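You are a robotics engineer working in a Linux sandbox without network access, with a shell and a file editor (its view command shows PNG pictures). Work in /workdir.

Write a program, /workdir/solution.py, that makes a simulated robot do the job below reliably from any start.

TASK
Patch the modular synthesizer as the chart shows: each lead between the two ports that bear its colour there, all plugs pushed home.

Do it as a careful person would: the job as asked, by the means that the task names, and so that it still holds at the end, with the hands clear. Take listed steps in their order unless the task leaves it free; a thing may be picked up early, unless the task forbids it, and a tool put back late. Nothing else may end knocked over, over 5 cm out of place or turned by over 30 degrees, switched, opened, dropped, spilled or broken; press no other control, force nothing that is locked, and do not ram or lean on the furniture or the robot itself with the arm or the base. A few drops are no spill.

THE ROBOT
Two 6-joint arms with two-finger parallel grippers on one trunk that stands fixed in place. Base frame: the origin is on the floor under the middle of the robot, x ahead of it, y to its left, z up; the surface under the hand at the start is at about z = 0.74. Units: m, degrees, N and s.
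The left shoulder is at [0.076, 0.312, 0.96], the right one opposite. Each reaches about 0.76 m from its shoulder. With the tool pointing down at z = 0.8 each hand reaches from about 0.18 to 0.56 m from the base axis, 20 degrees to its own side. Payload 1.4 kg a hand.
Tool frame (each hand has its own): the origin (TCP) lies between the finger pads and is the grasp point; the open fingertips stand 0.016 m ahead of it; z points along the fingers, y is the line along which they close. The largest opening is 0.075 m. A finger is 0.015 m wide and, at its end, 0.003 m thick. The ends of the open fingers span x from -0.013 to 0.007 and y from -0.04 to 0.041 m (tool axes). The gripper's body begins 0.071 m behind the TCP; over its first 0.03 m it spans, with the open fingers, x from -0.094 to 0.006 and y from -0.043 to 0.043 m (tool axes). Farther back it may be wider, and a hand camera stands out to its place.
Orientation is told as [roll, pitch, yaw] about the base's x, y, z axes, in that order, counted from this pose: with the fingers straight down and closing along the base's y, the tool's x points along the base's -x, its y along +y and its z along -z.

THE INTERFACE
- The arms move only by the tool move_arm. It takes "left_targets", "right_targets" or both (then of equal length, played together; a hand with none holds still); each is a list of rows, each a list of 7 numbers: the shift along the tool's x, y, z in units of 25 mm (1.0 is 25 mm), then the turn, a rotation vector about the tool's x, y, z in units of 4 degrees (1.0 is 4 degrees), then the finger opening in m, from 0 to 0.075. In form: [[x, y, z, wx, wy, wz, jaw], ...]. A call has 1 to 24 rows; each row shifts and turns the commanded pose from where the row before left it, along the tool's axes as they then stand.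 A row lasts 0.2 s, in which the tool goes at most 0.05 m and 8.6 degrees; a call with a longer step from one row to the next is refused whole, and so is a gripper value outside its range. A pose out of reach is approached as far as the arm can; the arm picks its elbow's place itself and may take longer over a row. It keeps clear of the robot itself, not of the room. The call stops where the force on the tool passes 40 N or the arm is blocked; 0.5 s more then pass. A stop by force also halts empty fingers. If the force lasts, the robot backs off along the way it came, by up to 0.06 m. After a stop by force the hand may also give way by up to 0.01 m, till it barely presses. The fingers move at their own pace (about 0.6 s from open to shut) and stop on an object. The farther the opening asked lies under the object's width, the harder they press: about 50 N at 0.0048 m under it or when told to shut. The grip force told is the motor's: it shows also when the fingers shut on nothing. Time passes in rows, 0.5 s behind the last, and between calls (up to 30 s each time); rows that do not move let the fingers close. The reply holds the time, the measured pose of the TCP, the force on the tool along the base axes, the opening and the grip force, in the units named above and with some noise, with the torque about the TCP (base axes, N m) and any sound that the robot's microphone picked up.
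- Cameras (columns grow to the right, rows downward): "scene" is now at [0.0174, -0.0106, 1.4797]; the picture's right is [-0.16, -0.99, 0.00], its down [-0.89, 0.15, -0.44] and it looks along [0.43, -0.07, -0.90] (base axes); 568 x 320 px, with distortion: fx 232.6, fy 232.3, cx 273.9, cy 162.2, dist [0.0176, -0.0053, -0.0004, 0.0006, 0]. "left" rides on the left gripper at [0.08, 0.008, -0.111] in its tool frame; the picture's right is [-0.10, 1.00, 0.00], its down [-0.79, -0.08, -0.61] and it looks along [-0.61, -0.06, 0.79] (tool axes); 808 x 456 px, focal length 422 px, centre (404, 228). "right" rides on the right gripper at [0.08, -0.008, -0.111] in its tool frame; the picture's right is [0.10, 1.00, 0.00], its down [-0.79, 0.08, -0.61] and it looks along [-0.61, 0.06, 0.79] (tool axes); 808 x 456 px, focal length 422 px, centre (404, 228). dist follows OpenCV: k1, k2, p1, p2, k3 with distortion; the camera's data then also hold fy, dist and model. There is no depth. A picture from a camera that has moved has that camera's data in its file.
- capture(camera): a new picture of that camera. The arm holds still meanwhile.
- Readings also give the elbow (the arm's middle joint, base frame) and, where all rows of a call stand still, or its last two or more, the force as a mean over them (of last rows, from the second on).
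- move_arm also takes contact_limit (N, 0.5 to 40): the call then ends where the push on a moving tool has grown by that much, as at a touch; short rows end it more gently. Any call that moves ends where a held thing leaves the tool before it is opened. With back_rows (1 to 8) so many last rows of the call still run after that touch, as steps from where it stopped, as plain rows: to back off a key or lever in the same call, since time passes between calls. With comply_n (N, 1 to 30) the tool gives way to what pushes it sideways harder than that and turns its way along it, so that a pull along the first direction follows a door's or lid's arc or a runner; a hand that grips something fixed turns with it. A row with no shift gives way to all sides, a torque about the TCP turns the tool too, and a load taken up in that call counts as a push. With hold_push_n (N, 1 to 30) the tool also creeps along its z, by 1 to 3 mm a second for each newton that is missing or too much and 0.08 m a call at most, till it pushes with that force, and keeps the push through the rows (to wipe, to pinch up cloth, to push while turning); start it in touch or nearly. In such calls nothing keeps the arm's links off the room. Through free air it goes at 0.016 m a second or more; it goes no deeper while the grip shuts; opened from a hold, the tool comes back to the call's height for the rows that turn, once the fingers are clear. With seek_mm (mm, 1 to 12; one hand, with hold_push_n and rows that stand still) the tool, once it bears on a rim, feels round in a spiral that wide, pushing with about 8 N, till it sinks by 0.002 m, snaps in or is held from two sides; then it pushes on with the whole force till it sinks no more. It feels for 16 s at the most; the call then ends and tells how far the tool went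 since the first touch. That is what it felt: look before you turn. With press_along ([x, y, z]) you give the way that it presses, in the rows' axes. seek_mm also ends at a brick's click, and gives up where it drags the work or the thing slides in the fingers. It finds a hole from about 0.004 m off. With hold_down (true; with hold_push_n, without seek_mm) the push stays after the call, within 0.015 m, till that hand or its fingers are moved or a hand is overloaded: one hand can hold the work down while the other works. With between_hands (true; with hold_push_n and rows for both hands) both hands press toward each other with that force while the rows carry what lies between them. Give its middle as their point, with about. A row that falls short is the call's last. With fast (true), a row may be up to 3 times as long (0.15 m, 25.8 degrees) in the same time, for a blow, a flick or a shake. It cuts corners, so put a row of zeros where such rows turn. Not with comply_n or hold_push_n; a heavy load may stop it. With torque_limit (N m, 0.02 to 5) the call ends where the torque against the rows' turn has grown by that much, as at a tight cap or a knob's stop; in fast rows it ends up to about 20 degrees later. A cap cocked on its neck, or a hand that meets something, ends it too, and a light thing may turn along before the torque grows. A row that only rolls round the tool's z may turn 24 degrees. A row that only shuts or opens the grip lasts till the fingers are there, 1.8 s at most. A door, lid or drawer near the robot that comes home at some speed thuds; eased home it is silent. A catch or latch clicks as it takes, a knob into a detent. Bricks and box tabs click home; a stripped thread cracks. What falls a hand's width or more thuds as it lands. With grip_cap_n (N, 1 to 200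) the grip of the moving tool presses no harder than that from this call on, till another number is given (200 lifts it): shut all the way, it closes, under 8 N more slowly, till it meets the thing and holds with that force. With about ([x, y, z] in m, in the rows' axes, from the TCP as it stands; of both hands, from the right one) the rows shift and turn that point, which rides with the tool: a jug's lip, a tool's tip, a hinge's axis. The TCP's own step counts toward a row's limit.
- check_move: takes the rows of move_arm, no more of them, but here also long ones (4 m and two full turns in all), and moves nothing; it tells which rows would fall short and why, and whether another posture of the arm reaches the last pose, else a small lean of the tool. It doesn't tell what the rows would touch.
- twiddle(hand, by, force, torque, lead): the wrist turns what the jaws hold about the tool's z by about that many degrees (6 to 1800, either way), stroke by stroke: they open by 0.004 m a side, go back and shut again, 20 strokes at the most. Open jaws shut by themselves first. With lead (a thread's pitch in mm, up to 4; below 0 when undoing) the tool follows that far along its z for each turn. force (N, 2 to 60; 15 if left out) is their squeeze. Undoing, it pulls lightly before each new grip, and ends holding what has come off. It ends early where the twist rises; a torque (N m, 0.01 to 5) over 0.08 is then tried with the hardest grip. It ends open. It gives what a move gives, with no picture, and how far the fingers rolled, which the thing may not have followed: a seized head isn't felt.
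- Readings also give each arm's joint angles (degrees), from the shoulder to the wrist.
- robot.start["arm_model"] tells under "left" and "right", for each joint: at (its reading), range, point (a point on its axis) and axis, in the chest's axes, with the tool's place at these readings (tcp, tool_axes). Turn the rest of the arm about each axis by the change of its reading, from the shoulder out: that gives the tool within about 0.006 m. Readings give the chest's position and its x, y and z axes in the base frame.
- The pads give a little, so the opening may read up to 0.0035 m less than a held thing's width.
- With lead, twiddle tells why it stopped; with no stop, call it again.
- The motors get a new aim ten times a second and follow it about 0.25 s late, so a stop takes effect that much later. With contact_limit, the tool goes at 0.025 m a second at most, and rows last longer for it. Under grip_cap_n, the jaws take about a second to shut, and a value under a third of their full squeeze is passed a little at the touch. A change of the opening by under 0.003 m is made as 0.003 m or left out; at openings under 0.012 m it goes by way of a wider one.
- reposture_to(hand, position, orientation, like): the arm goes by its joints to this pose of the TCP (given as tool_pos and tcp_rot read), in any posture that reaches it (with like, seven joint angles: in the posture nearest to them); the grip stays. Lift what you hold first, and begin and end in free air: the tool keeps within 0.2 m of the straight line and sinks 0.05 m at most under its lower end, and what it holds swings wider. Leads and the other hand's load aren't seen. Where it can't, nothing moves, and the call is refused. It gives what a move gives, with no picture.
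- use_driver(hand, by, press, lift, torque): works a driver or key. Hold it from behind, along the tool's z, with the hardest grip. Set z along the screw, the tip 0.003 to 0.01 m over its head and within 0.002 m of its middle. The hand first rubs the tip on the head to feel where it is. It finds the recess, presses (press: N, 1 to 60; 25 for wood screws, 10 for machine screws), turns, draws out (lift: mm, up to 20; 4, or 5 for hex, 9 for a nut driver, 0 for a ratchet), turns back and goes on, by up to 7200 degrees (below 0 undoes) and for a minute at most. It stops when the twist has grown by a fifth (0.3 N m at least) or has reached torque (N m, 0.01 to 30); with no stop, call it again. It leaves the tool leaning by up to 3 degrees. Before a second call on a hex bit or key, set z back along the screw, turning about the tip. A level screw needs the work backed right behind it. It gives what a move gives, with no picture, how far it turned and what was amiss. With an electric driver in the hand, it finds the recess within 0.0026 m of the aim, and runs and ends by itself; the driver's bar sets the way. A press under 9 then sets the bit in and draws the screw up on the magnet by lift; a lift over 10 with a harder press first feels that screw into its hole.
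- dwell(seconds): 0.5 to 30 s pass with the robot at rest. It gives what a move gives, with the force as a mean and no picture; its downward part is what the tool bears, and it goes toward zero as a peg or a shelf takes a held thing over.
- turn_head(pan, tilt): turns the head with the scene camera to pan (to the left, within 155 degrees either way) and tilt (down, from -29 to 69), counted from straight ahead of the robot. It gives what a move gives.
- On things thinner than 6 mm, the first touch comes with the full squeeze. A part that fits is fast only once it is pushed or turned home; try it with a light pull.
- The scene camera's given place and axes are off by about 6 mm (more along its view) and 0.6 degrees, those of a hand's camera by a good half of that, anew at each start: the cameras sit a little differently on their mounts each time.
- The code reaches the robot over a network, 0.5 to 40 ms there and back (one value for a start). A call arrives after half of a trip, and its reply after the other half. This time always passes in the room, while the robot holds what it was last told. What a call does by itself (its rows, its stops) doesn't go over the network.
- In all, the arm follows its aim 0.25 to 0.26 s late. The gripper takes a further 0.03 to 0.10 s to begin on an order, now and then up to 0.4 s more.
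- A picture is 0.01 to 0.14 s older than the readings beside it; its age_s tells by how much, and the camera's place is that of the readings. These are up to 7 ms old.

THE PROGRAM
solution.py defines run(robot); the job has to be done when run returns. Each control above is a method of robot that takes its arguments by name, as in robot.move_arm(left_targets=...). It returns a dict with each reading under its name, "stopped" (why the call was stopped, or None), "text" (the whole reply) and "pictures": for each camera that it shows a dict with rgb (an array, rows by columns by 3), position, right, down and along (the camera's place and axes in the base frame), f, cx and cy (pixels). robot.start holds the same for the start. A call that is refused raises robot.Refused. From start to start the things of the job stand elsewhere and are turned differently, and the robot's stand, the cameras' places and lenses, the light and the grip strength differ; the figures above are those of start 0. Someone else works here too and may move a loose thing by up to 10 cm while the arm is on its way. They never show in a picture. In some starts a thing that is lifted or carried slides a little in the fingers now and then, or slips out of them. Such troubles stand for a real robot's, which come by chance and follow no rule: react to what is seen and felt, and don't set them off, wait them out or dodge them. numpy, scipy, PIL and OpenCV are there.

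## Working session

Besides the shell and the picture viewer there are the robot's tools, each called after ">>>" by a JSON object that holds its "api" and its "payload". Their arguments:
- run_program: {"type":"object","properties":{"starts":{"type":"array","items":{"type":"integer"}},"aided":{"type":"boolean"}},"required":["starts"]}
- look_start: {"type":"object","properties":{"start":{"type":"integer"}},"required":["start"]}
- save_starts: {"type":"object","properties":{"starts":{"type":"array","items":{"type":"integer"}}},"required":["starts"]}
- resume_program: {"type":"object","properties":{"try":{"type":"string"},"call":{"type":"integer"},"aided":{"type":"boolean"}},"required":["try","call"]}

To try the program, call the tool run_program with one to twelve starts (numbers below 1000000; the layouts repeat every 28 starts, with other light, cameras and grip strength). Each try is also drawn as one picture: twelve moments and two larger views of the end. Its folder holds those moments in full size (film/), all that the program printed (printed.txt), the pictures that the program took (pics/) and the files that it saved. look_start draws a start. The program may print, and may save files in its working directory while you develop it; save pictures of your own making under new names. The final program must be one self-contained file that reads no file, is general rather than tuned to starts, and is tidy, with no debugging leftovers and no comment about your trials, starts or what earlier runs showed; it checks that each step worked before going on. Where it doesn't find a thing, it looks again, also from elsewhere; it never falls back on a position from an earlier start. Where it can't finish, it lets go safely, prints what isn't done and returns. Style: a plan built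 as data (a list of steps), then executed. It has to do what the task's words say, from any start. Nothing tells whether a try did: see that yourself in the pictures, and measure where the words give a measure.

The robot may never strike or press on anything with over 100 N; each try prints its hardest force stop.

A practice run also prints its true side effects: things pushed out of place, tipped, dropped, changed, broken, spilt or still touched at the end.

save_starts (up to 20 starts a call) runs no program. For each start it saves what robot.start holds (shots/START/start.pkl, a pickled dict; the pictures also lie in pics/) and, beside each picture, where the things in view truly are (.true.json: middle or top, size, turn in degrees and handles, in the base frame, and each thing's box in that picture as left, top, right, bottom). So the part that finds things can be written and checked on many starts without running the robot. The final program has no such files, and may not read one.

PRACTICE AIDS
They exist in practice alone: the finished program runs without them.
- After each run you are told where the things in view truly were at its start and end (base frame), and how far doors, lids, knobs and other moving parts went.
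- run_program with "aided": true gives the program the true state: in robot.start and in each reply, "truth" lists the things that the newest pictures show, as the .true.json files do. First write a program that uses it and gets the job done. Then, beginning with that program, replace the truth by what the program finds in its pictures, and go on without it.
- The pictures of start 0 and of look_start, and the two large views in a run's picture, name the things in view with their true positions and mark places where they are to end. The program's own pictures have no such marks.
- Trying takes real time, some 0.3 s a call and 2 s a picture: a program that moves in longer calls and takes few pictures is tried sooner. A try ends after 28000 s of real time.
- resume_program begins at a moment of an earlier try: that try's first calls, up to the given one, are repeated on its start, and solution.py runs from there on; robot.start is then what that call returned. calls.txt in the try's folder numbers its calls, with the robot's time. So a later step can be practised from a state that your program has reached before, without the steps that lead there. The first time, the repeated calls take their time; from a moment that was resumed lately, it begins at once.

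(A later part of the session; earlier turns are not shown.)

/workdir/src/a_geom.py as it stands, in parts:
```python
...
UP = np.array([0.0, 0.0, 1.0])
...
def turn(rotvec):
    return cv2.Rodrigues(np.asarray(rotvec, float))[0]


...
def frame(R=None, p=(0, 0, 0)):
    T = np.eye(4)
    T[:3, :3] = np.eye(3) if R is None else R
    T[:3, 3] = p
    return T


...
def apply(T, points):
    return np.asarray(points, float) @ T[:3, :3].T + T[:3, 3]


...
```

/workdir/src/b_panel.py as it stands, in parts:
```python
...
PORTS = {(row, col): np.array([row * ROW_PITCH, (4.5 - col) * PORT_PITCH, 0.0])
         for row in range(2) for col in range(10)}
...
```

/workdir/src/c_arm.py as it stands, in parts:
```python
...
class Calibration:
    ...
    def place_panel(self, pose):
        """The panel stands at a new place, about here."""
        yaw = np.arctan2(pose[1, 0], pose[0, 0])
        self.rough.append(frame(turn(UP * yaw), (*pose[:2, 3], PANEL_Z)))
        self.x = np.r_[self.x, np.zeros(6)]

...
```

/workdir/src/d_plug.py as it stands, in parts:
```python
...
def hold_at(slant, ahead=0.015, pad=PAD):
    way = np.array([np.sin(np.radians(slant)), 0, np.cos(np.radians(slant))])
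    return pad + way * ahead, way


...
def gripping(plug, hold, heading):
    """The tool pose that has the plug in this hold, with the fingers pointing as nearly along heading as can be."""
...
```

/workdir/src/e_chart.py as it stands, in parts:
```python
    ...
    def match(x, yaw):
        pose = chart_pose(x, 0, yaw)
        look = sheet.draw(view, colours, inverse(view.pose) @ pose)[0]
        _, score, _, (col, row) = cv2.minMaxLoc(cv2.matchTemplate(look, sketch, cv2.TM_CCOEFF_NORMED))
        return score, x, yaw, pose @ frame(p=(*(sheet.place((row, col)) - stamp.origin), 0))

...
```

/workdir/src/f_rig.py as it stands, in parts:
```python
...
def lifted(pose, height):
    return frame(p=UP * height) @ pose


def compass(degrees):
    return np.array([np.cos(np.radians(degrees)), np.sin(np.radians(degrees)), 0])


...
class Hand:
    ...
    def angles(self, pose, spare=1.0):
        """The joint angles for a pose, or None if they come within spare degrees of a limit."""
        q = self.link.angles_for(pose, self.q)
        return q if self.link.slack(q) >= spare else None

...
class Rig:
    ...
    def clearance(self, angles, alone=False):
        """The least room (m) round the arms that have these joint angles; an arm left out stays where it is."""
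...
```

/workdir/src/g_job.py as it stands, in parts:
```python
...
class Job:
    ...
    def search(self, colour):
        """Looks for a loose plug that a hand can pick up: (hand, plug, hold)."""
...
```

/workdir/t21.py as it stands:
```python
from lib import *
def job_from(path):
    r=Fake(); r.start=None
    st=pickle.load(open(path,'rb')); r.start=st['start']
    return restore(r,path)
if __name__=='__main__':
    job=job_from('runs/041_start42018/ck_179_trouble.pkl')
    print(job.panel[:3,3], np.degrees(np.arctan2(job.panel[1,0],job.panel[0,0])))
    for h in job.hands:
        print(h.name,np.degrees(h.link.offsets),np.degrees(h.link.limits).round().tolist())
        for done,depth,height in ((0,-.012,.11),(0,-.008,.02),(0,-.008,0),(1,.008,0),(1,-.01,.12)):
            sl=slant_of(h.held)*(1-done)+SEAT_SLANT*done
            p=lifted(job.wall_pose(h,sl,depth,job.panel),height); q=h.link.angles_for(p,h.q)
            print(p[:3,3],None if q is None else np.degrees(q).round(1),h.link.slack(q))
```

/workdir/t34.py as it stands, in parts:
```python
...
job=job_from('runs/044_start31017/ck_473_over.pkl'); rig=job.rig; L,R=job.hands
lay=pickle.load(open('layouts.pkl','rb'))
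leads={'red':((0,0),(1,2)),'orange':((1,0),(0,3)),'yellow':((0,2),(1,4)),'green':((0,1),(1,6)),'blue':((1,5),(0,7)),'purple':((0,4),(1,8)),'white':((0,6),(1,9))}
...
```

View /workdir/view/b.png

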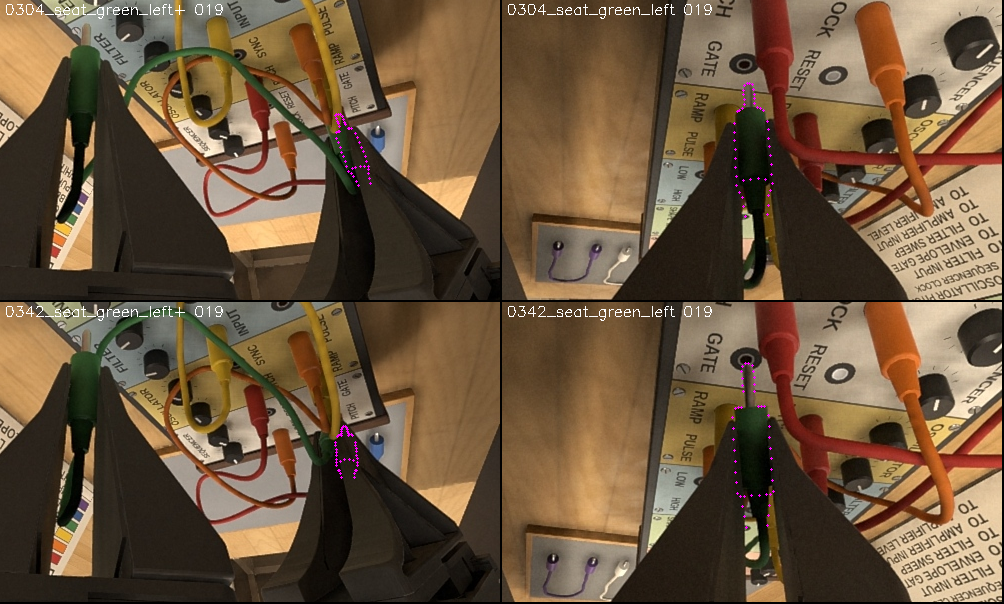

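View /workdir/view/a.png

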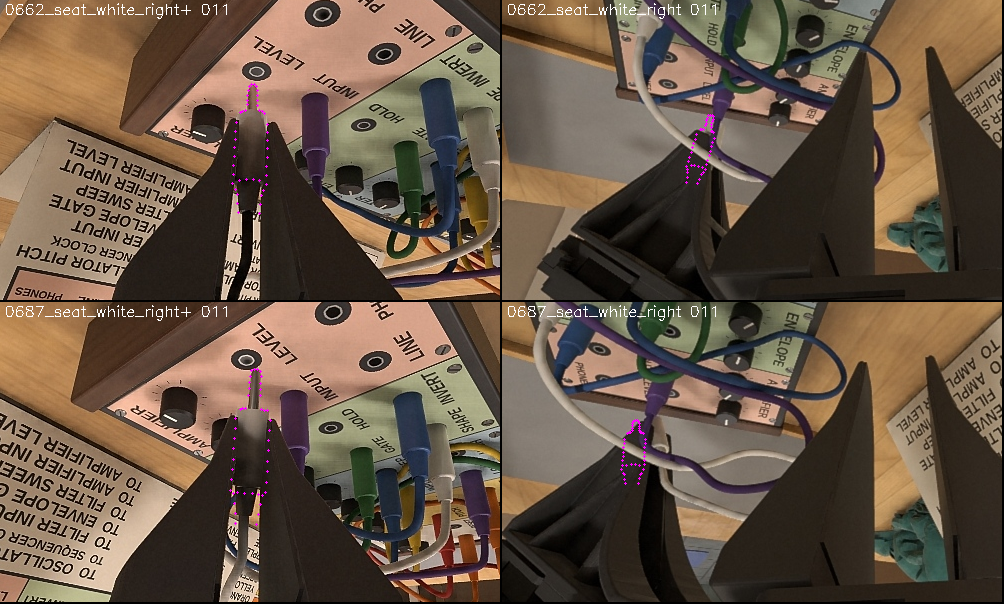

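```bash
cd /workdir && grep -n "nose\|hold_push\|^=====\|cord\|TROUBLE" runs/048_start500011/log.txt | awk '/=== blue/{p=1} p' | cut -c1-230 | sed "s/'about': \[[^]]*\]//" | head -90
```

```text
842:======= blue
944:   cord 194
977:   nose 7.3 [-0.2 -0.2 -6.5]
978:#454 move_arm t=548.9 {'hold_push_n': 24, } L 8 [0.3122, 0.0032, 0.8094] F[-6.4, 6.3, 23.9] w0.0098/58.9  
979:   nose 0.5 False
980:#455 move_arm t=551.0 {'hold_push_n': 30, } L 8 [0.3115, 0.0045, 0.8047] F[-6.3, 7.0, 31.3] w0.0098/58.9  
981:   nose -4.3 False
982:#456 move_arm t=553.1 {'hold_push_n': 30, } L 8 [0.3123, 0.005, 0.8024] F[-6.6, 7.3, 29.2] w0.0098/58.9  
983:   nose -4.2 False
984:#457 move_arm t=555.3 {'hold_push_n': 30, } L 8 [0.3131, 0.0044, 0.8043] F[-7.7, 7.3, 33.2] w0.0098/59.3  
985:   nose -6.4 False
986:#458 move_arm t=557.4 {'hold_push_n': 30, } L 8 [0.3133, 0.0056, 0.8023] F[-5.6, 5.4, 30.6] w0.0098/59.9  
987:   nose -6.3 False
988:#459 move_arm t=559.5 {'hold_push_n': 30, } L 8 [0.3117, 0.0033, 0.8025] F[-7.2, 8.9, 31.3] w0.0098/58.7  
989:   nose -6.7 False
990:#460 move_arm t=561.6 {'hold_push_n': 30, } L 8 [0.3126, 0.005, 0.799] F[-9.5, 6.6, 29.6] w0.0098/59.1  
991:   nose -6.1 False
992:#461 move_arm t=563.8 {'hold_push_n': 24, } L 8 [0.3139, 0.0037, 0.8034] F[-8.4, 7.5, 26.4] w0.0098/58.6  
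993:   nose -5.2 False
1005:   cord 246
1038:   nose 7.8 [-0.6 -0.9 -6. ]
1039:#483 move_arm t=585.0 {'hold_push_n': 24, } L 8 [0.3151, 0.0048, 0.8052] F[-4.9, 5.1, 24.5] w0.0098/58.3  
1040:   nose 0.7 False
1041:#484 move_arm t=587.1 {'hold_push_n': 30, } L 8 [0.314, 0.0059, 0.8006] F[-6.2, 7.7, 31.4] w0.0098/58.9  
1042:   nose -4.0 False
1043:#485 move_arm t=589.2 {'hold_push_n': 30, } L 8 [0.3142, 0.0061, 0.7993] F[-6.4, 5.7, 28.6] w0.0098/58.7  
1044:   nose -3.4 False
1045:#486 move_arm t=591.4 {'hold_push_n': 30, } L 8 [0.3152, 0.0053, 0.801] F[-9.7, 9.8, 34.3] w0.0098/58.3  
1046:   nose -5.2 False
1047:#487 move_arm t=593.5 {'hold_push_n': 30, } L 8 [0.3152, 0.0066, 0.7995] F[-6.4, 5.2, 28.9] w0.0098/59.4  
1048:   nose -4.9 False
1049:#488 move_arm t=595.6 {'hold_push_n': 30, } L 8 [0.314, 0.0055, 0.7986] F[-7.8, 8.1, 30.8] w0.0098/58.6  ['heard: snap']
1050:   nose -5.9 True
1075:   nose 12.1 [ 0.4  0.4 -1.7]
1076:#501 move_arm t=611.6 {'hold_push_n': 24, 'seek_mm': 6} R 4 [0.2817, -0.0842, 0.8099] F[-3.8, -2.2, 3.9] w0.0098/59.0 stopped in row 4 (right hand): it sank and bears again, or is held from two sides; the commanded pose is no
1077:   nose -0.0 True
1083:======= purple
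1207:   cord 203
1239:   nose 8.0 [-0.2 -1.  -5.8]
1240:#581 move_arm t=704.2 {'hold_push_n': 24, } L 8 [0.2781, 0.0305, 0.8046] F[-5.8, 8.1, 25.9] w0.0098/58.8  ['heard: snap']
1241:   nose -2.1 True
1270:   nose 7.7 [ 0.1  0.8 -6.1]
1271:#596 move_arm t=719.5 {'hold_push_n': 24, } R 8 [0.3179, -0.1084, 0.8087] F[-5.5, -4.8, 25.7] w0.0098/59.2  ['heard: snap']
1272:   nose -2.0 True
1279:======= white
1400:   nose 7.1 [-0.2 -1.3 -6.7]
1401:#655 move_arm t=793.4 {'hold_push_n': 24, } L 8 [0.2836, -0.0244, 0.8049] F[-6.3, 9.8, 25.5] w0.0096/59.0  ['heard: snap']
1402:   nose -3.1 True
1431:   nose 14.2 [12.1 10.8  0.4]
1444:   nose 13.9 [-1.7 -2.   0.1]
1456:   nose 14.2 [-0.6  0.4  0.4]
1457:#682 move_arm t=834.2 {'hold_push_n': 24, 'seek_mm': 6} R 4 [0.3227, -0.1308, 0.8181] F[-5.1, -4.2, 16.5] w0.0098/59.0  ['the right tool went since the first touch: [-0.0032, 0.0028, -0.0002]']
1458:   nose 12.9 False
1469:TROUBLE the plug has slid in the fingers
1536:   nose 5.5 [-0.7 -0.4 -8.3]
1537:#720 move_arm t=881.2 {'hold_push_n': 24, } L 8 [0.2838, -0.03, 0.8084] F[-2.8, 5.5, 25.1] w0.0098/59.2  ['heard: snap']
1538:   nose -3.0 True
1567:   nose 16.9 [4.4 3.3 3.1]
1582:   nose 16.6 [-2.4 -1.8  2.8]
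1596:   nose 14.6 [1.  0.4 0.8]
1597:#750 move_arm t=923.2 {'hold_push_n': 24, 'seek_mm': 6} R 4 [0.3253, -0.1351, 0.8185] F[4.6, 1.8, 0.6] w0.0096/59.2  ['the right tool went since the first touch: [-0.0029, -0.0012, 0.0009]']
1598:   nose 15.5 False
1609:TROUBLE the plug has slid in the fingers
1769:   nose 7.0 [ 0.6  0.3 -6.8]
1770:#837 move_arm t=1025.9 {'hold_push_n': 24, } L 8 [0.2856, -0.0294, 0.8098] F[-4.6, 4.8, 22.1] w0.0098/59.2  ['heard: snap']
1771:   nose -2.7 True
1797:   nose 10.5 [ 0.3  0.7 -3.3]
1798:#850 move_arm t=1039.8 {'hold_push_n': 24, } R 8 [0.3309, -0.1311, 0.816] F[-2.8, -2.6, 18.4] w0.0098/59.4  
1799:   nose 2.1 False
1800:#851 move_arm t=1041.7 {'hold_push_n': 30, } R 8 [0.3427, -0.1229, 0.8029] F[-5.0, -3.8, 11.7] w0.0098/59.6 stopped in row 7 (right hand): the force
1801:   nose -9.2 False
1802:#852 move_arm t=1043.0 {'hold_push_n': 30, } R 8 [0.343, -0.1224, 0.8028] F[-4.9, -3.4, 15.0] w0.0098/58.6 stopped in row 3 (right hand): the force 
1803:   nose -9.2 False
1804:#853 move_arm t=1044.0 {'hold_push_n': 30, } R 8 [0.3471, -0.1199, 0.8033] F[-0.6, -0.1, 0.8] w0.0098/59.1 stopped in row 3 (right hand): the force 
1805:   nose -8.0 False
1806:#854 move_arm t=1045.6 {'hold_push_n': 30, } R 8 [0.349, -0.1182, 0.8033] F[0.9, 0.5, 3.8] w0.0098/59.1 stopped in row 3 (right hand): the force on 
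1807:   nose -7.6 False
1808:#855 move_arm t=1047.0 {'hold_push_n': 30, } R 8 [0.349, -0.118, 0.8033] F[-1.7, -1.5, 3.2] w0.0098/59.5 stopped in row 3 (right hand): the force on
1809:   nose -7.4 False
1810:#856 move_arm t=1048.5 {'hold_push_n': 30, } R 8 [0.3488, -0.118, 0.8031] F[-0.5, -2.3, 5.5] w0.0098/58.9 stopped in row 3 (right hand): the force o
1811:   nose -7.2 False
1812:#857 move_arm t=1049.9 {'hold_push_n': 24, } R 8 [0.3489, -0.1181, 0.8031] F[-1.2, -0.9, 5.2] w0.0098/59.1 stopped in row 3 (right hand): the force 
1813:   nose -7.0 False
1832:   nose -0.8 [ -0.7   0.8 -14.6]
1833:#866 move_arm t=1062.1 {'hold_push_n': 24, } R 8 [0.319, -0.1434, 0.8036] F[0.7, -0.2, 6.4] w0.0098/59.0 stopped in row 5 (right hand): the force on
1834:   nose -11.3 False
1835:#867 move_arm t=1063.5 {'hold_push_n': 30, } R 8 [0.3193, -0.1434, 0.8037] F[-0.7, -1.0, 6.4] w0.0098/59.2 stopped in row 3 (right hand): the force 
1836:   nose -11.1 False
1837:#868 move_arm t=1064.9 {'hold_push_n': 30, } R 8 [0.3193, -0.1428, 0.8037] F[-1.1, -0.7, 6.6] w0.0098/58.9 stopped in row 3 (right hand): the force 
1838:   nose -10.9 False
```

```bash
cd /workdir && for r in 400001 500013; do grep -n "nose\|hold_push\|^=====\|cord\|TROUBLE\| hold " runs/048_start$r/log.txt | grep -B4 -A3 "False" | cut -c1-190 | sed "s/'about': \[[^]]*\]*//" | head -60; done
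```

```text
680:   hold right 0.7 [ 1.  -0.1 26.3] 24.1 [15.1  1.3] tilt 12.3 
690:   hold left 0.371 [-0.7 -0.  26.8] 16.9 [15.1  1.2] tilt 5.0 
703:   nose 13.4 [-0.8 -0.4 -0.4]
704:#328 move_arm t=420.2 {'hold_push_n': 24, 'seek_mm': 6} L 4 [0.3511, 0.0095, 0.8147] F[-2.1, 2.2, 1.9] w0.0099/53.5 stopped in row 4 (left hand): it sank and bears again, or is held from
705:   nose 4.0 False
706:#329 move_arm t=422.4 {'hold_push_n': 24, } L 8 [0.3509, 0.0102, 0.8114] F[-3.8, 3.0, 24.7] w0.0099/52.7  
707:   nose 0.7 False
708:#330 move_arm t=424.5 {'hold_push_n': 30, } L 8 [0.3499, 0.0114, 0.8053] F[-5.2, 3.2, 27.9] w0.0099/53.4  
709:   nose -5.5 False
710:#331 move_arm t=426.7 {'hold_push_n': 30, } L 8 [0.3488, 0.0112, 0.8011] F[-5.5, 5.4, 29.0] w0.0099/53.0  [
711:   nose -7.7 True
727:   hold right 0.67 [ 1.1 -0.2 25.9] 25.9 [14.7  1.5] tilt 2.4 
--
1526:   hold right 0.57 [ 6.7 -0.  20.5] 24.4 [12.2 -6.2] tilt 12.1 
1536:   hold left 0.56 [ 2.7 -0.3 28.2] 33.7 [17.2  3.4] tilt 2.8 
1551:   nose 12.1 [ 0.1 -0.1 -1.7]
1552:#718 move_arm t=899.1 {'hold_push_n': 24, 'seek_mm': 6} L 4 [0.3487, -0.1416, 0.8136] F[-4.7, 5.3, 2.0] w0.0099/52.4 stopped in row 4 (left hand): it sank and bears again, or is held fr
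1553:   nose 3.5 False
1554:#719 move_arm t=901.3 {'hold_push_n': 24, } L 8 [0.3489, -0.1409, 0.8098] F[-8.8, 8.4, 26.3] w0.0099/53.2  
1555:   nose -0.2 False
1556:#720 move_arm t=903.4 {'hold_push_n': 30, } L 8 [0.3485, -0.1394, 0.8036] F[-12.8, 10.5, 29.7] w0.0099/53.5
1557:   nose -6.5 False
1558:#721 move_arm t=905.6 {'hold_push_n': 30, } L 8 [0.3489, -0.1401, 0.8016] F[-11.5, 11.5, 28.4] w0.0099/53.4
1559:   nose -6.3 False
1560:#722 move_arm t=906.9 {'hold_push_n': 30, } L 8 [0.3497, -0.142, 0.8091] F[-5.7, 4.1, 13.9] w0.0099/53.0 st
1561:   nose 0.9 False
1562:#723 move_arm t=909.1 {'hold_push_n': 30, } L 8 [0.3505, -0.1404, 0.8005] F[-15.6, 12.0, 28.4] w0.0099/53.4
1563:   nose -4.0 False
1564:#724 move_arm t=910.4 {'hold_push_n': 30, } L 8 [0.3505, -0.1424, 0.806] F[-6.2, 4.3, 11.1] w0.0099/53.4 st
1565:   nose 1.4 False
1566:#725 move_arm t=912.6 {'hold_push_n': 30, } L 8 [0.3526, -0.1425, 0.7989] F[-19.2, 17.5, 27.7] w0.0099/53.0
1567:   nose 0.8 False
1568:#726 move_arm t=914.2 {'hold_push_n': 24, } L 8 [0.3526, -0.1435, 0.8028] F[-5.7, 4.7, 9.5] w0.0099/52.6 st
1569:   nose 2.9 False
1579:   hold left 0.431 [ 8.9 -0.  18.7] 58.5 [14.5 -1.1] tilt 24.5 
1580:TROUBLE the plug has slid in the fingers
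1593:   hold left 0.461 [ 7.7 -0.  19.7] 55.2 [14.1 -0.3] tilt 43.0 
--
1612:   hold right 0.57 [ 6.8 -0.  20.6] 24.6 [12.3 -6.2] tilt 12.7 
1622:   hold left 0.391 [-0.4 -0.2 28.5] 27.3 [16.3  4.3] tilt 5.6 
1639:   nose 7.6 [ 1.2 -2.6 -6.2]
1640:#760 move_arm t=955.7 {'hold_push_n': 24, } L 8 [0.3456, -0.1396, 0.8111] F[-4.3, 4.7, 24.8] w0.0099/53.1
1641:   nose -1.4 False
1642:#761 move_arm t=957.9 {'hold_push_n': 30, } L 8 [0.345, -0.1384, 0.8051] F[-9.1, 9.6, 28.2] w0.0099/52.6 
1643:   nose -7.6 False
1644:#762 move_arm t=960.0 {'hold_push_n': 30, } L 8 [0.3451, -0.1383, 0.8027] F[-9.4, 9.0, 29.5] w0.0099/53.2
1645:   nose -7.8 False
1646:#763 move_arm t=962.1 {'hold_push_n': 30, } L 8 [0.3457, -0.1383, 0.8036] F[-9.5, 8.7, 30.6] w0.0099/52.6
1647:   nose -11.0 False
1648:#764 move_arm t=964.3 {'hold_push_n': 30, } L 8 [0.346, -0.1382, 0.8012] F[-8.0, 7.2, 28.1] w0.0099/52.9 
1649:   nose -10.4 True
1665:   hold right 0.43 [ 8.7 -0.3 16.9] 22.9 [ 9.5 -9.8] tilt 0.9 
1676:   nose 16.2 [-0.2 -1.1  2.4]
1677:#778 move_arm t=994.2 {'hold_push_n': 24, 'seek_mm': 6} R 4 [0.3842, -0.2503, 0.8196] F[-0.5, 1.9, 8.7] w0.0096/52.8  ['the right tool went since the first touch: [0.0016, -0.0012, -0.0
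1678:   nose 15.7 False
1688:   hold right 0.51 [ 8.9 -0.3 16.7] 22.9 [  9.4 -10. ] tilt 0.4 
1701:   nose 16.7 [ 0.6 -0.5  2.9]
1702:#789 move_arm t=1021.7 {'hold_push_n': 24, 'seek_mm': 6} R 4 [0.3836, -0.2492, 0.8198] F[-0.2, 3.1, 9.5] w0.0096/52.8  ['the right tool went since the first touch: [0.0016, -0.0016, -0.
1703:   nose 15.9 False
1713:   hold right 0.4 [10.8 -0.3 13.1] 21.9 [  6.6 -13.3] tilt 1.2 
549:   nose 0.6 True
562:   hold right 0.61 [ 1.9  0.1 25.3] 26.4 [14.5  0.6] tilt 0.7 
576:   nose 8.8 [ 1.8 -0.7 -5. ]
577:#267 move_arm t=339.1 {'hold_push_n': 24, } R 8 [0.3199, 0.0084, 0.8103] F[-6.9, -5.9, 24.7] w0.0096/58.0  
578:   nose -0.4 False
579:#268 move_arm t=341.2 {'hold_push_n': 30, } R 8 [0.3192, 0.0073, 0.8046] F[-7.1, -6.1, 29.9] w0.0096/58.0  ['h
580:   nose -6.2 True
589:======= green
--
724:   nose 14.0 [ 3.8 -0.5  0.2]
736:   nose 12.9 [ 0.3 -1.5 -0.9]
750:   nose 14.0 [ 2.5 -1.6  0.2]
751:#351 move_arm t=434.7 {'hold_push_n': 24, 'seek_mm': 6} L 4 [0.2721, 0.1032, 0.8184] F[-2.1, 3.4, 6.6] w0.0096/58.3 stopped in row 4 (left hand): it sank and bears again, or is held from
752:   nose 3.6 False
753:#352 move_arm t=436.8 {'hold_push_n': 24, } L 8 [0.2712, 0.1031, 0.8161] F[-5.3, 8.5, 25.0] w0.0096/58.1  
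754:   nose 1.3 False
755:#353 move_arm t=438.1 {'hold_push_n': 30, } L 8 [0.2717, 0.1027, 0.8178] F[-5.4, 7.4, 18.4] w0.0096/58.1 sto
756:   nose 3.0 False
757:#354 move_arm t=439.2 {'hold_push_n': 30, } L 8 [0.2718, 0.1026, 0.8178] F[-5.7, 7.9, 17.8] w0.0096/57.8 sto
758:   nose 3.0 False
759:#355 move_arm t=440.2 {'hold_push_n': 30, } L 8 [0.2718, 0.1025, 0.8178] F[-4.2, 6.9, 18.0] w0.0096/57.6 sto
760:   nose 3.0 False
761:#356 move_arm t=441.3 {'hold_push_n': 30, } L 8 [0.2719, 0.1025, 0.8178] F[-5.4, 8.2, 17.7] w0.0096/58.0 sto
762:   nose 3.0 False
763:#357 move_arm t=442.4 {'hold_push_n': 30, } L 8 [0.2718, 0.1025, 0.8177] F[-5.9, 7.7, 17.9] w0.0096/57.9 sto
764:   nose 2.9 False
765:#358 move_arm t=443.4 {'hold_push_n': 30, } L 8 [0.2719, 0.1026, 0.8177] F[-5.0, 8.0, 19.0] w0.0096/58.1 sto
766:   nose 2.9 False
767:#359 move_arm t=445.6 {'hold_push_n': 24, } L 8 [0.2711, 0.1015, 0.8152] F[-5.0, 9.0, 24.2] w0.0096/58.1  
768:   nose -0.1 False
778:   hold left 0.58 [ 1.4 -0.3 26.2] 28.4 [15.  2.] tilt 0.8 
780:   cord 263
813:   nose 8.0 [-0.5 -0.9 -5.8]
```

```bash
cd /workdir && cat > t42.py <<'E'
import glob,re,sys,numpy as np
np.set_printoptions(precision=2,suppress=True,linewidth=200)
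rows=[]
for d in sorted(sum((glob.glob(f'runs/{p}*') for p in sys.argv[1:]),[])):
    cur=None
    for l in open(d+'/log.txt'):
        if l.startswith('====='): col=l.split()[1]
        m=re.match(r'   hold (\w+) \S+ \[.*?\] (\S+) \[(.*?)\]',l)
        if m: hold=(m[1],float(m[2]),*map(float,m[3].split()))
        if l.startswith('   tip - port'):
            if cur and cur['n']: rows.append(cur)
            cur=dict(d=d[5:],col=col,hand=hold[0],slant=hold[1],ahead=hold[2],out=hold[3],n=0,snap=False,cord=0,F=None,seek=0,stops=0,nose=[])
        if cur:
            if l.startswith('   cord'): cur['cord']=int(l.split()[1])
            if 'hold_push_n' in l:
                if 'seek_mm' in l: cur['seek']=1
                else:
                    F=eval(re.search(r'F(\[.*?\])',l)[1]); cur['F']=cur['F'] or F
                    cur['pos']=eval(re.search(r'[LR] \d+ (\[.*?\])',l)[1])
                cur['n']+=1; cur['stops']+='the force on' in l
            m=re.match(r'   nose (\S+) (True|False)',l)
            if m: cur['nose'].append(float(m[1])); cur['snap']|=m[2]=='True'
    if cur and cur['n']: rows.append(cur)
print(len(rows))
for lo,hi in ((0,12),(12,18),(18,22),(22,26),(26,30),(30,45)):
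    r=[x for x in rows if lo<=x['slant']<hi and x['cord']<80]
    if r: print(lo,hi,len(r),'first',np.mean([x['snap'] and x['n']-x['seek']<=1 for x in r]).round(2),'any',np.mean([x['snap'] for x in r]).round(2),'lat',np.mean([np.hypot(*x['F'][:2]) for x in r if x['F']]).round(1))
for x in rows:
    if not x['snap'] or x['n']-x['seek']>1: print(x['d'],x['col'],x['hand'],x['slant'],x['out'],'cord',x['cord'],'seek',x['seek'],'stops',x['stops'],x['snap'],x['nose'],x['F'])
E
python3 t42.py 040 041 044 048
```

```text
367
12 18 4 first 0.75 any 1.0 lat 3.9
18 22 36 first 0.97 any 0.97 lat 5.3
22 26 89 first 0.96 any 0.98 lat 7.3
26 30 148 first 0.92 any 0.95 lat 8.8
30 45 72 first 0.93 any 0.94 lat 10.1
040_start1009 yellow left 26.6 0.7 cord 0 seek 0 stops 0 True [-0.7, -6.4] [-6.4, 5.4, 25.6]
040_start1009 green left 31.0 1.2 cord 0 seek 0 stops 0 True [1.9, -5.5] [-7.1, 5.9, 22.8]
040_start1011 red right 31.5 1.5 cord 0 seek 1 stops 0 False [11.7] None
040_start1011 purple left 24.5 -3.1 cord 0 seek 1 stops 0 True [3.4, -0.3, -5.5, -7.6] [-4.9, 3.2, 25.0]
040_start1012 purple left 24.0 -2.7 cord 0 seek 0 stops 0 True [-0.6, -6.4] [-4.7, 4.6, 24.8]
041_start53019 green left 33.5 2.5 cord 0 seek 1 stops 0 False [9.2] None
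041_start53019 blue left 27.0 2.1 cord 0 seek 0 stops 0 False [0.9, -3.8, -3.4, -5.1, -4.5, -5.1, -4.3, -4.2] [-4.4, 5.3, 25.0]
041_start53019 purple left 32.6 1.7 cord 0 seek 0 stops 4 False [1.5, -2.8, -2.0, 1.9, 1.9, 1.9, 2.0, -2.7] [-6.2, 10.7, 25.0]
041_start86022 orange left 26.8 3.8 cord 0 seek 1 stops 0 False [4.6, 3.2, -1.2, -0.9, -2.7, -2.3, -2.9, -2.3, -0.4] [-8.0, 7.0, 22.8]
041_start97023 orange right 28.4 0.1 cord 0 seek 1 stops 0 True [2.4, 0.1, -6.2] [-5.8, -9.1, 24.1]
048_start400001 green left 16.9 1.2 cord 0 seek 1 stops 0 True [4.0, 0.7, -5.5, -7.7] [-3.8, 3.0, 24.7]
048_start400001 white left 33.7 3.4 cord 0 seek 1 stops 3 False [3.5, -0.2, -6.5, -6.3, 0.9, -4.0, 1.4, 0.8, 2.9] [-8.8, 8.4, 26.3]
048_start400001 white left 27.3 4.3 cord 0 seek 0 stops 0 True [-1.4, -7.6, -7.8, -11.0, -10.4] [-4.3, 4.7, 24.8]
048_start400001 white right 22.9 -9.8 cord 0 seek 1 stops 0 False [15.7] None
048_start400001 white right 22.9 -10.0 cord 0 seek 1 stops 0 False [15.9] None
048_start500011 green left 29.7 -0.6 cord 198 seek 1 stops 6 False [4.6, 2.3, 4.1, 4.1, 3.9, 3.8, 3.8, 3.7, 0.2] [-2.9, 7.4, 24.3]
048_start500011 blue left 22.5 2.5 cord 194 seek 0 stops 0 False [0.5, -4.3, -4.2, -6.4, -6.3, -6.7, -6.1, -5.2] [-6.4, 6.3, 23.9]
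048_start500011 blue left 26.0 0.6 cord 246 seek 0 stops 0 True [0.7, -4.0, -3.4, -5.2, -4.9, -5.9] [-4.9, 5.1, 24.5]
048_start500011 white right 27.4 -5.4 cord 0 seek 1 stops 0 False [12.9] None
048_start500011 white right 28.9 -6.4 cord 0 seek 1 stops 0 False [15.5] None
048_start500011 white right 27.8 7.3 cord 0 seek 0 stops 7 False [2.1, -9.2, -9.2, -8.0, -7.6, -7.4, -7.2, -7.0] [-2.8, -2.6, 18.4]
048_start500011 white right 21.5 -3.2 cord 0 seek 0 stops 8 False [-11.3, -11.1, -10.9, -11.0, -10.9, -10.0, -9.5, -9.6] [0.7, -0.2, 6.4]
048_start500011 white right -10.5 10.3 cord 0 seek 0 stops 3 False [-13.1, -15.5, -12.6, -10.8, -13.3, -9.1, -9.1, -12.7] [-7.0, -5.6, 26.4]
048_start500011 white right 28.8 1.1 cord 0 seek 1 stops 6 False [4.9, 1.7, 3.1, 2.7, 2.6, 2.6, 2.5, 2.3, -1.7] [-9.0, -5.3, 24.7]
048_start500013 yellow right 26.4 0.6 cord 0 seek 0 stops 0 True [-0.4, -6.2] [-6.9, -5.9, 24.7]
048_start500013 green left 29.6 2.5 cord 152 seek 1 stops 6 False [3.6, 1.3, 3.0, 3.0, 3.0, 3.0, 2.9, 2.9, -0.1] [-5.3, 8.5, 25.0]
048_start500017 white left 27.3 0.9 cord 0 seek 1 stops 0 True [5.1, 0.9, -8.4] [-4.6, 4.9, 22.8]
048_start53019 green left 23.5 -9.1 cord 112 seek 1 stops 0 False [14.1] None
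048_start53019 green left 26.3 -8.9 cord 60 seek 1 stops 0 False [16.8] None
```

```bash
cd /workdir && cat > t43.py <<'E'
from t34 import *
rocked=frame(turn(np.radians([0,-8,0])),(0,0,0.018))
def ok(hand,port,sl,hd=35):
    spot=apply(job.panel,PORTS[port]); p=gripping((spot+UP*.024,-UP),hold_at(sl),compass(-hd*hand.side))
    for x,spare in ((p@rocked,3),(lifted(p,-0.03),4),(p,4)):
        q=hand.angles(x,spare)
        if q is None or rig.clearance({hand:q},True)<0.006: return False
    return True
for k in range(28):
    rig.calibration.place_panel(lay[k][0]); rig.chart=lay[k][1]; out=[]
    for ports in leads.values():
        for hand,port in zip(job.hands,ports):
            s=[sl for sl in range(0,34,3) if ok(hand,port,sl)]
            out.append('%2d-%2d'%(s[0],s[-1]) if s else ' none')
    print('%2d'%k,' '.join(out))
E
python3 t43.py
```

```text
 0  0-33  3-33  0-33  0-33  0-33  0-33  0-33  0-33  0-33  0-33  0-33  0-33  0-33  0-33
 1  0-33  0-33  0-33  0-33  0-33  0-33  0-33  0-33  6-33  0-33  0-33  0-33  6-33  0-33
 2  0-33  0-33  0-33  0-33  0-33  0-33  0-33  0-33  0-33  0-33  0-33  0-33  0-33  0-33
 3  0-33  0-33  0-33  0-33  0-33  0-33  0-33  0-33  6-33  0-33  0-33  0-33  6-33  0-33
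 4  0-33  0-33  0-33  0-33  0-33  0-33  0-33  0-33  3-33  0-33  0-33  0-33  3-33  0-33
 5  0-33  0-33  0-33  0-33  0-33  0-33  0-33  0-33  3-33  0-33  0-33  0-33  3-33  0-33
 6  0-33  0-33  0-33  0-33  0-33  0-33  0-33  0-33  3-33  0-33  0-33  0-33  0-33  0-33
 7  0-33  0-33  0-33  0-33  0-33  0-33  0-33  0-33  6-33  0-33  0-33  0-33  3-33  0-33
 8  0-33  0-33  0-33  0-33  0-33  0-33  0-33  0-33  6-33  0-33  0-33  0-33  6-33  0-33
 9  0-33  0-33  0-33  0-33  0-33  0-33  0-33  0-33  6-33  0-33  0-33  0-33  9-33  0-33
10  0-33  0-33  0-33  0-33  0-33  0-33  0-33  0-33  6-33  0-33  0-33  0-33  6-33  0-33
11  0-33  0-33  0-33  0-33  0-33  0-33  0-33  0-33  0-33  0-33  0-33  0-33  0-33  0-33
12  0-33  0-33  0-33  0-33  0-33  0-33  0-33  0-33  3-33  0-33  0-33  0-33  3-33  0-33
13  0-33  0-33  0-33  0-33  0-33  0-33  0-33  0-33  3-33  0-33  0-33  0-33  0-33  0-33
14  0-33  0-33  0-33  0-33  0-33  0-33  0-33  0-33  6-33  0-33  0-33  0-33  6-33  0-33
15  0-12  0-21  0-18  0-15  0-15  0-24  0-12  0-27  0-24  0-15  0-15  0-33  0-15  0-33
16  0-33  0-33  0-33  0-33  0-33  0-33  0-33  0-33 12-33  0-33  3-33  0-33 12-33  0-33
17  0-15  0-33  0-33  0-18  0-18  0-33  0-15  0-33  0-33  0-21  0-18  0-33  0-21  0-33
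18  0-33  0-33  0-33  0-33  0-33  0-33  0-33  0-33  3-33  0-33  0-33  0-33  3-33  0-33
19  0-33  0-33  0-33  0-33  0-33  0-33  0-33  0-33  3-33  0-33  0-33  0-33  3-33  0-33
20  0-21  0-33  0-33  0-27  0-24  0-33  0-21  0-33  0-33  0-33  0-30  0-33  0-33  0-33
21  0-33  0-33  0-33  0-33  0-33  0-33  0-33  0-33 12-33  0-33  3-33  0-33 15-33  0-33
22  0-33  0-33  0-33  0-33  0-33  0-33  0-33  0-33  0-33  0-33  0-33  0-33  0-33  0-33
23  0-33  0-33  0-33  0-33  0-33  0-33  0-33  0-33  0-33  0-33  0-33  0-33  0-33  0-33
24  0-33  0-33  0-33  0-33  0-33  0-33  0-33  0-33  3-33  0-33  0-33  0-33  3-33  0-33
25  0-33  0-33  0-33  0-33  0-33  0-33  0-33  0-33  3-33  0-33  0-33  0-33  3-33  0-33
26  0-33  0-33  0-33  0-33  0-33  0-33  0-33  0-33  3-33  0-33  0-33  0-33  3-33  0-33
27  0-33  0-33  0-33  0-33  0-33  0-33  0-33  0-33  6-33  0-33  0-33  0-33  6-33  0-33
```

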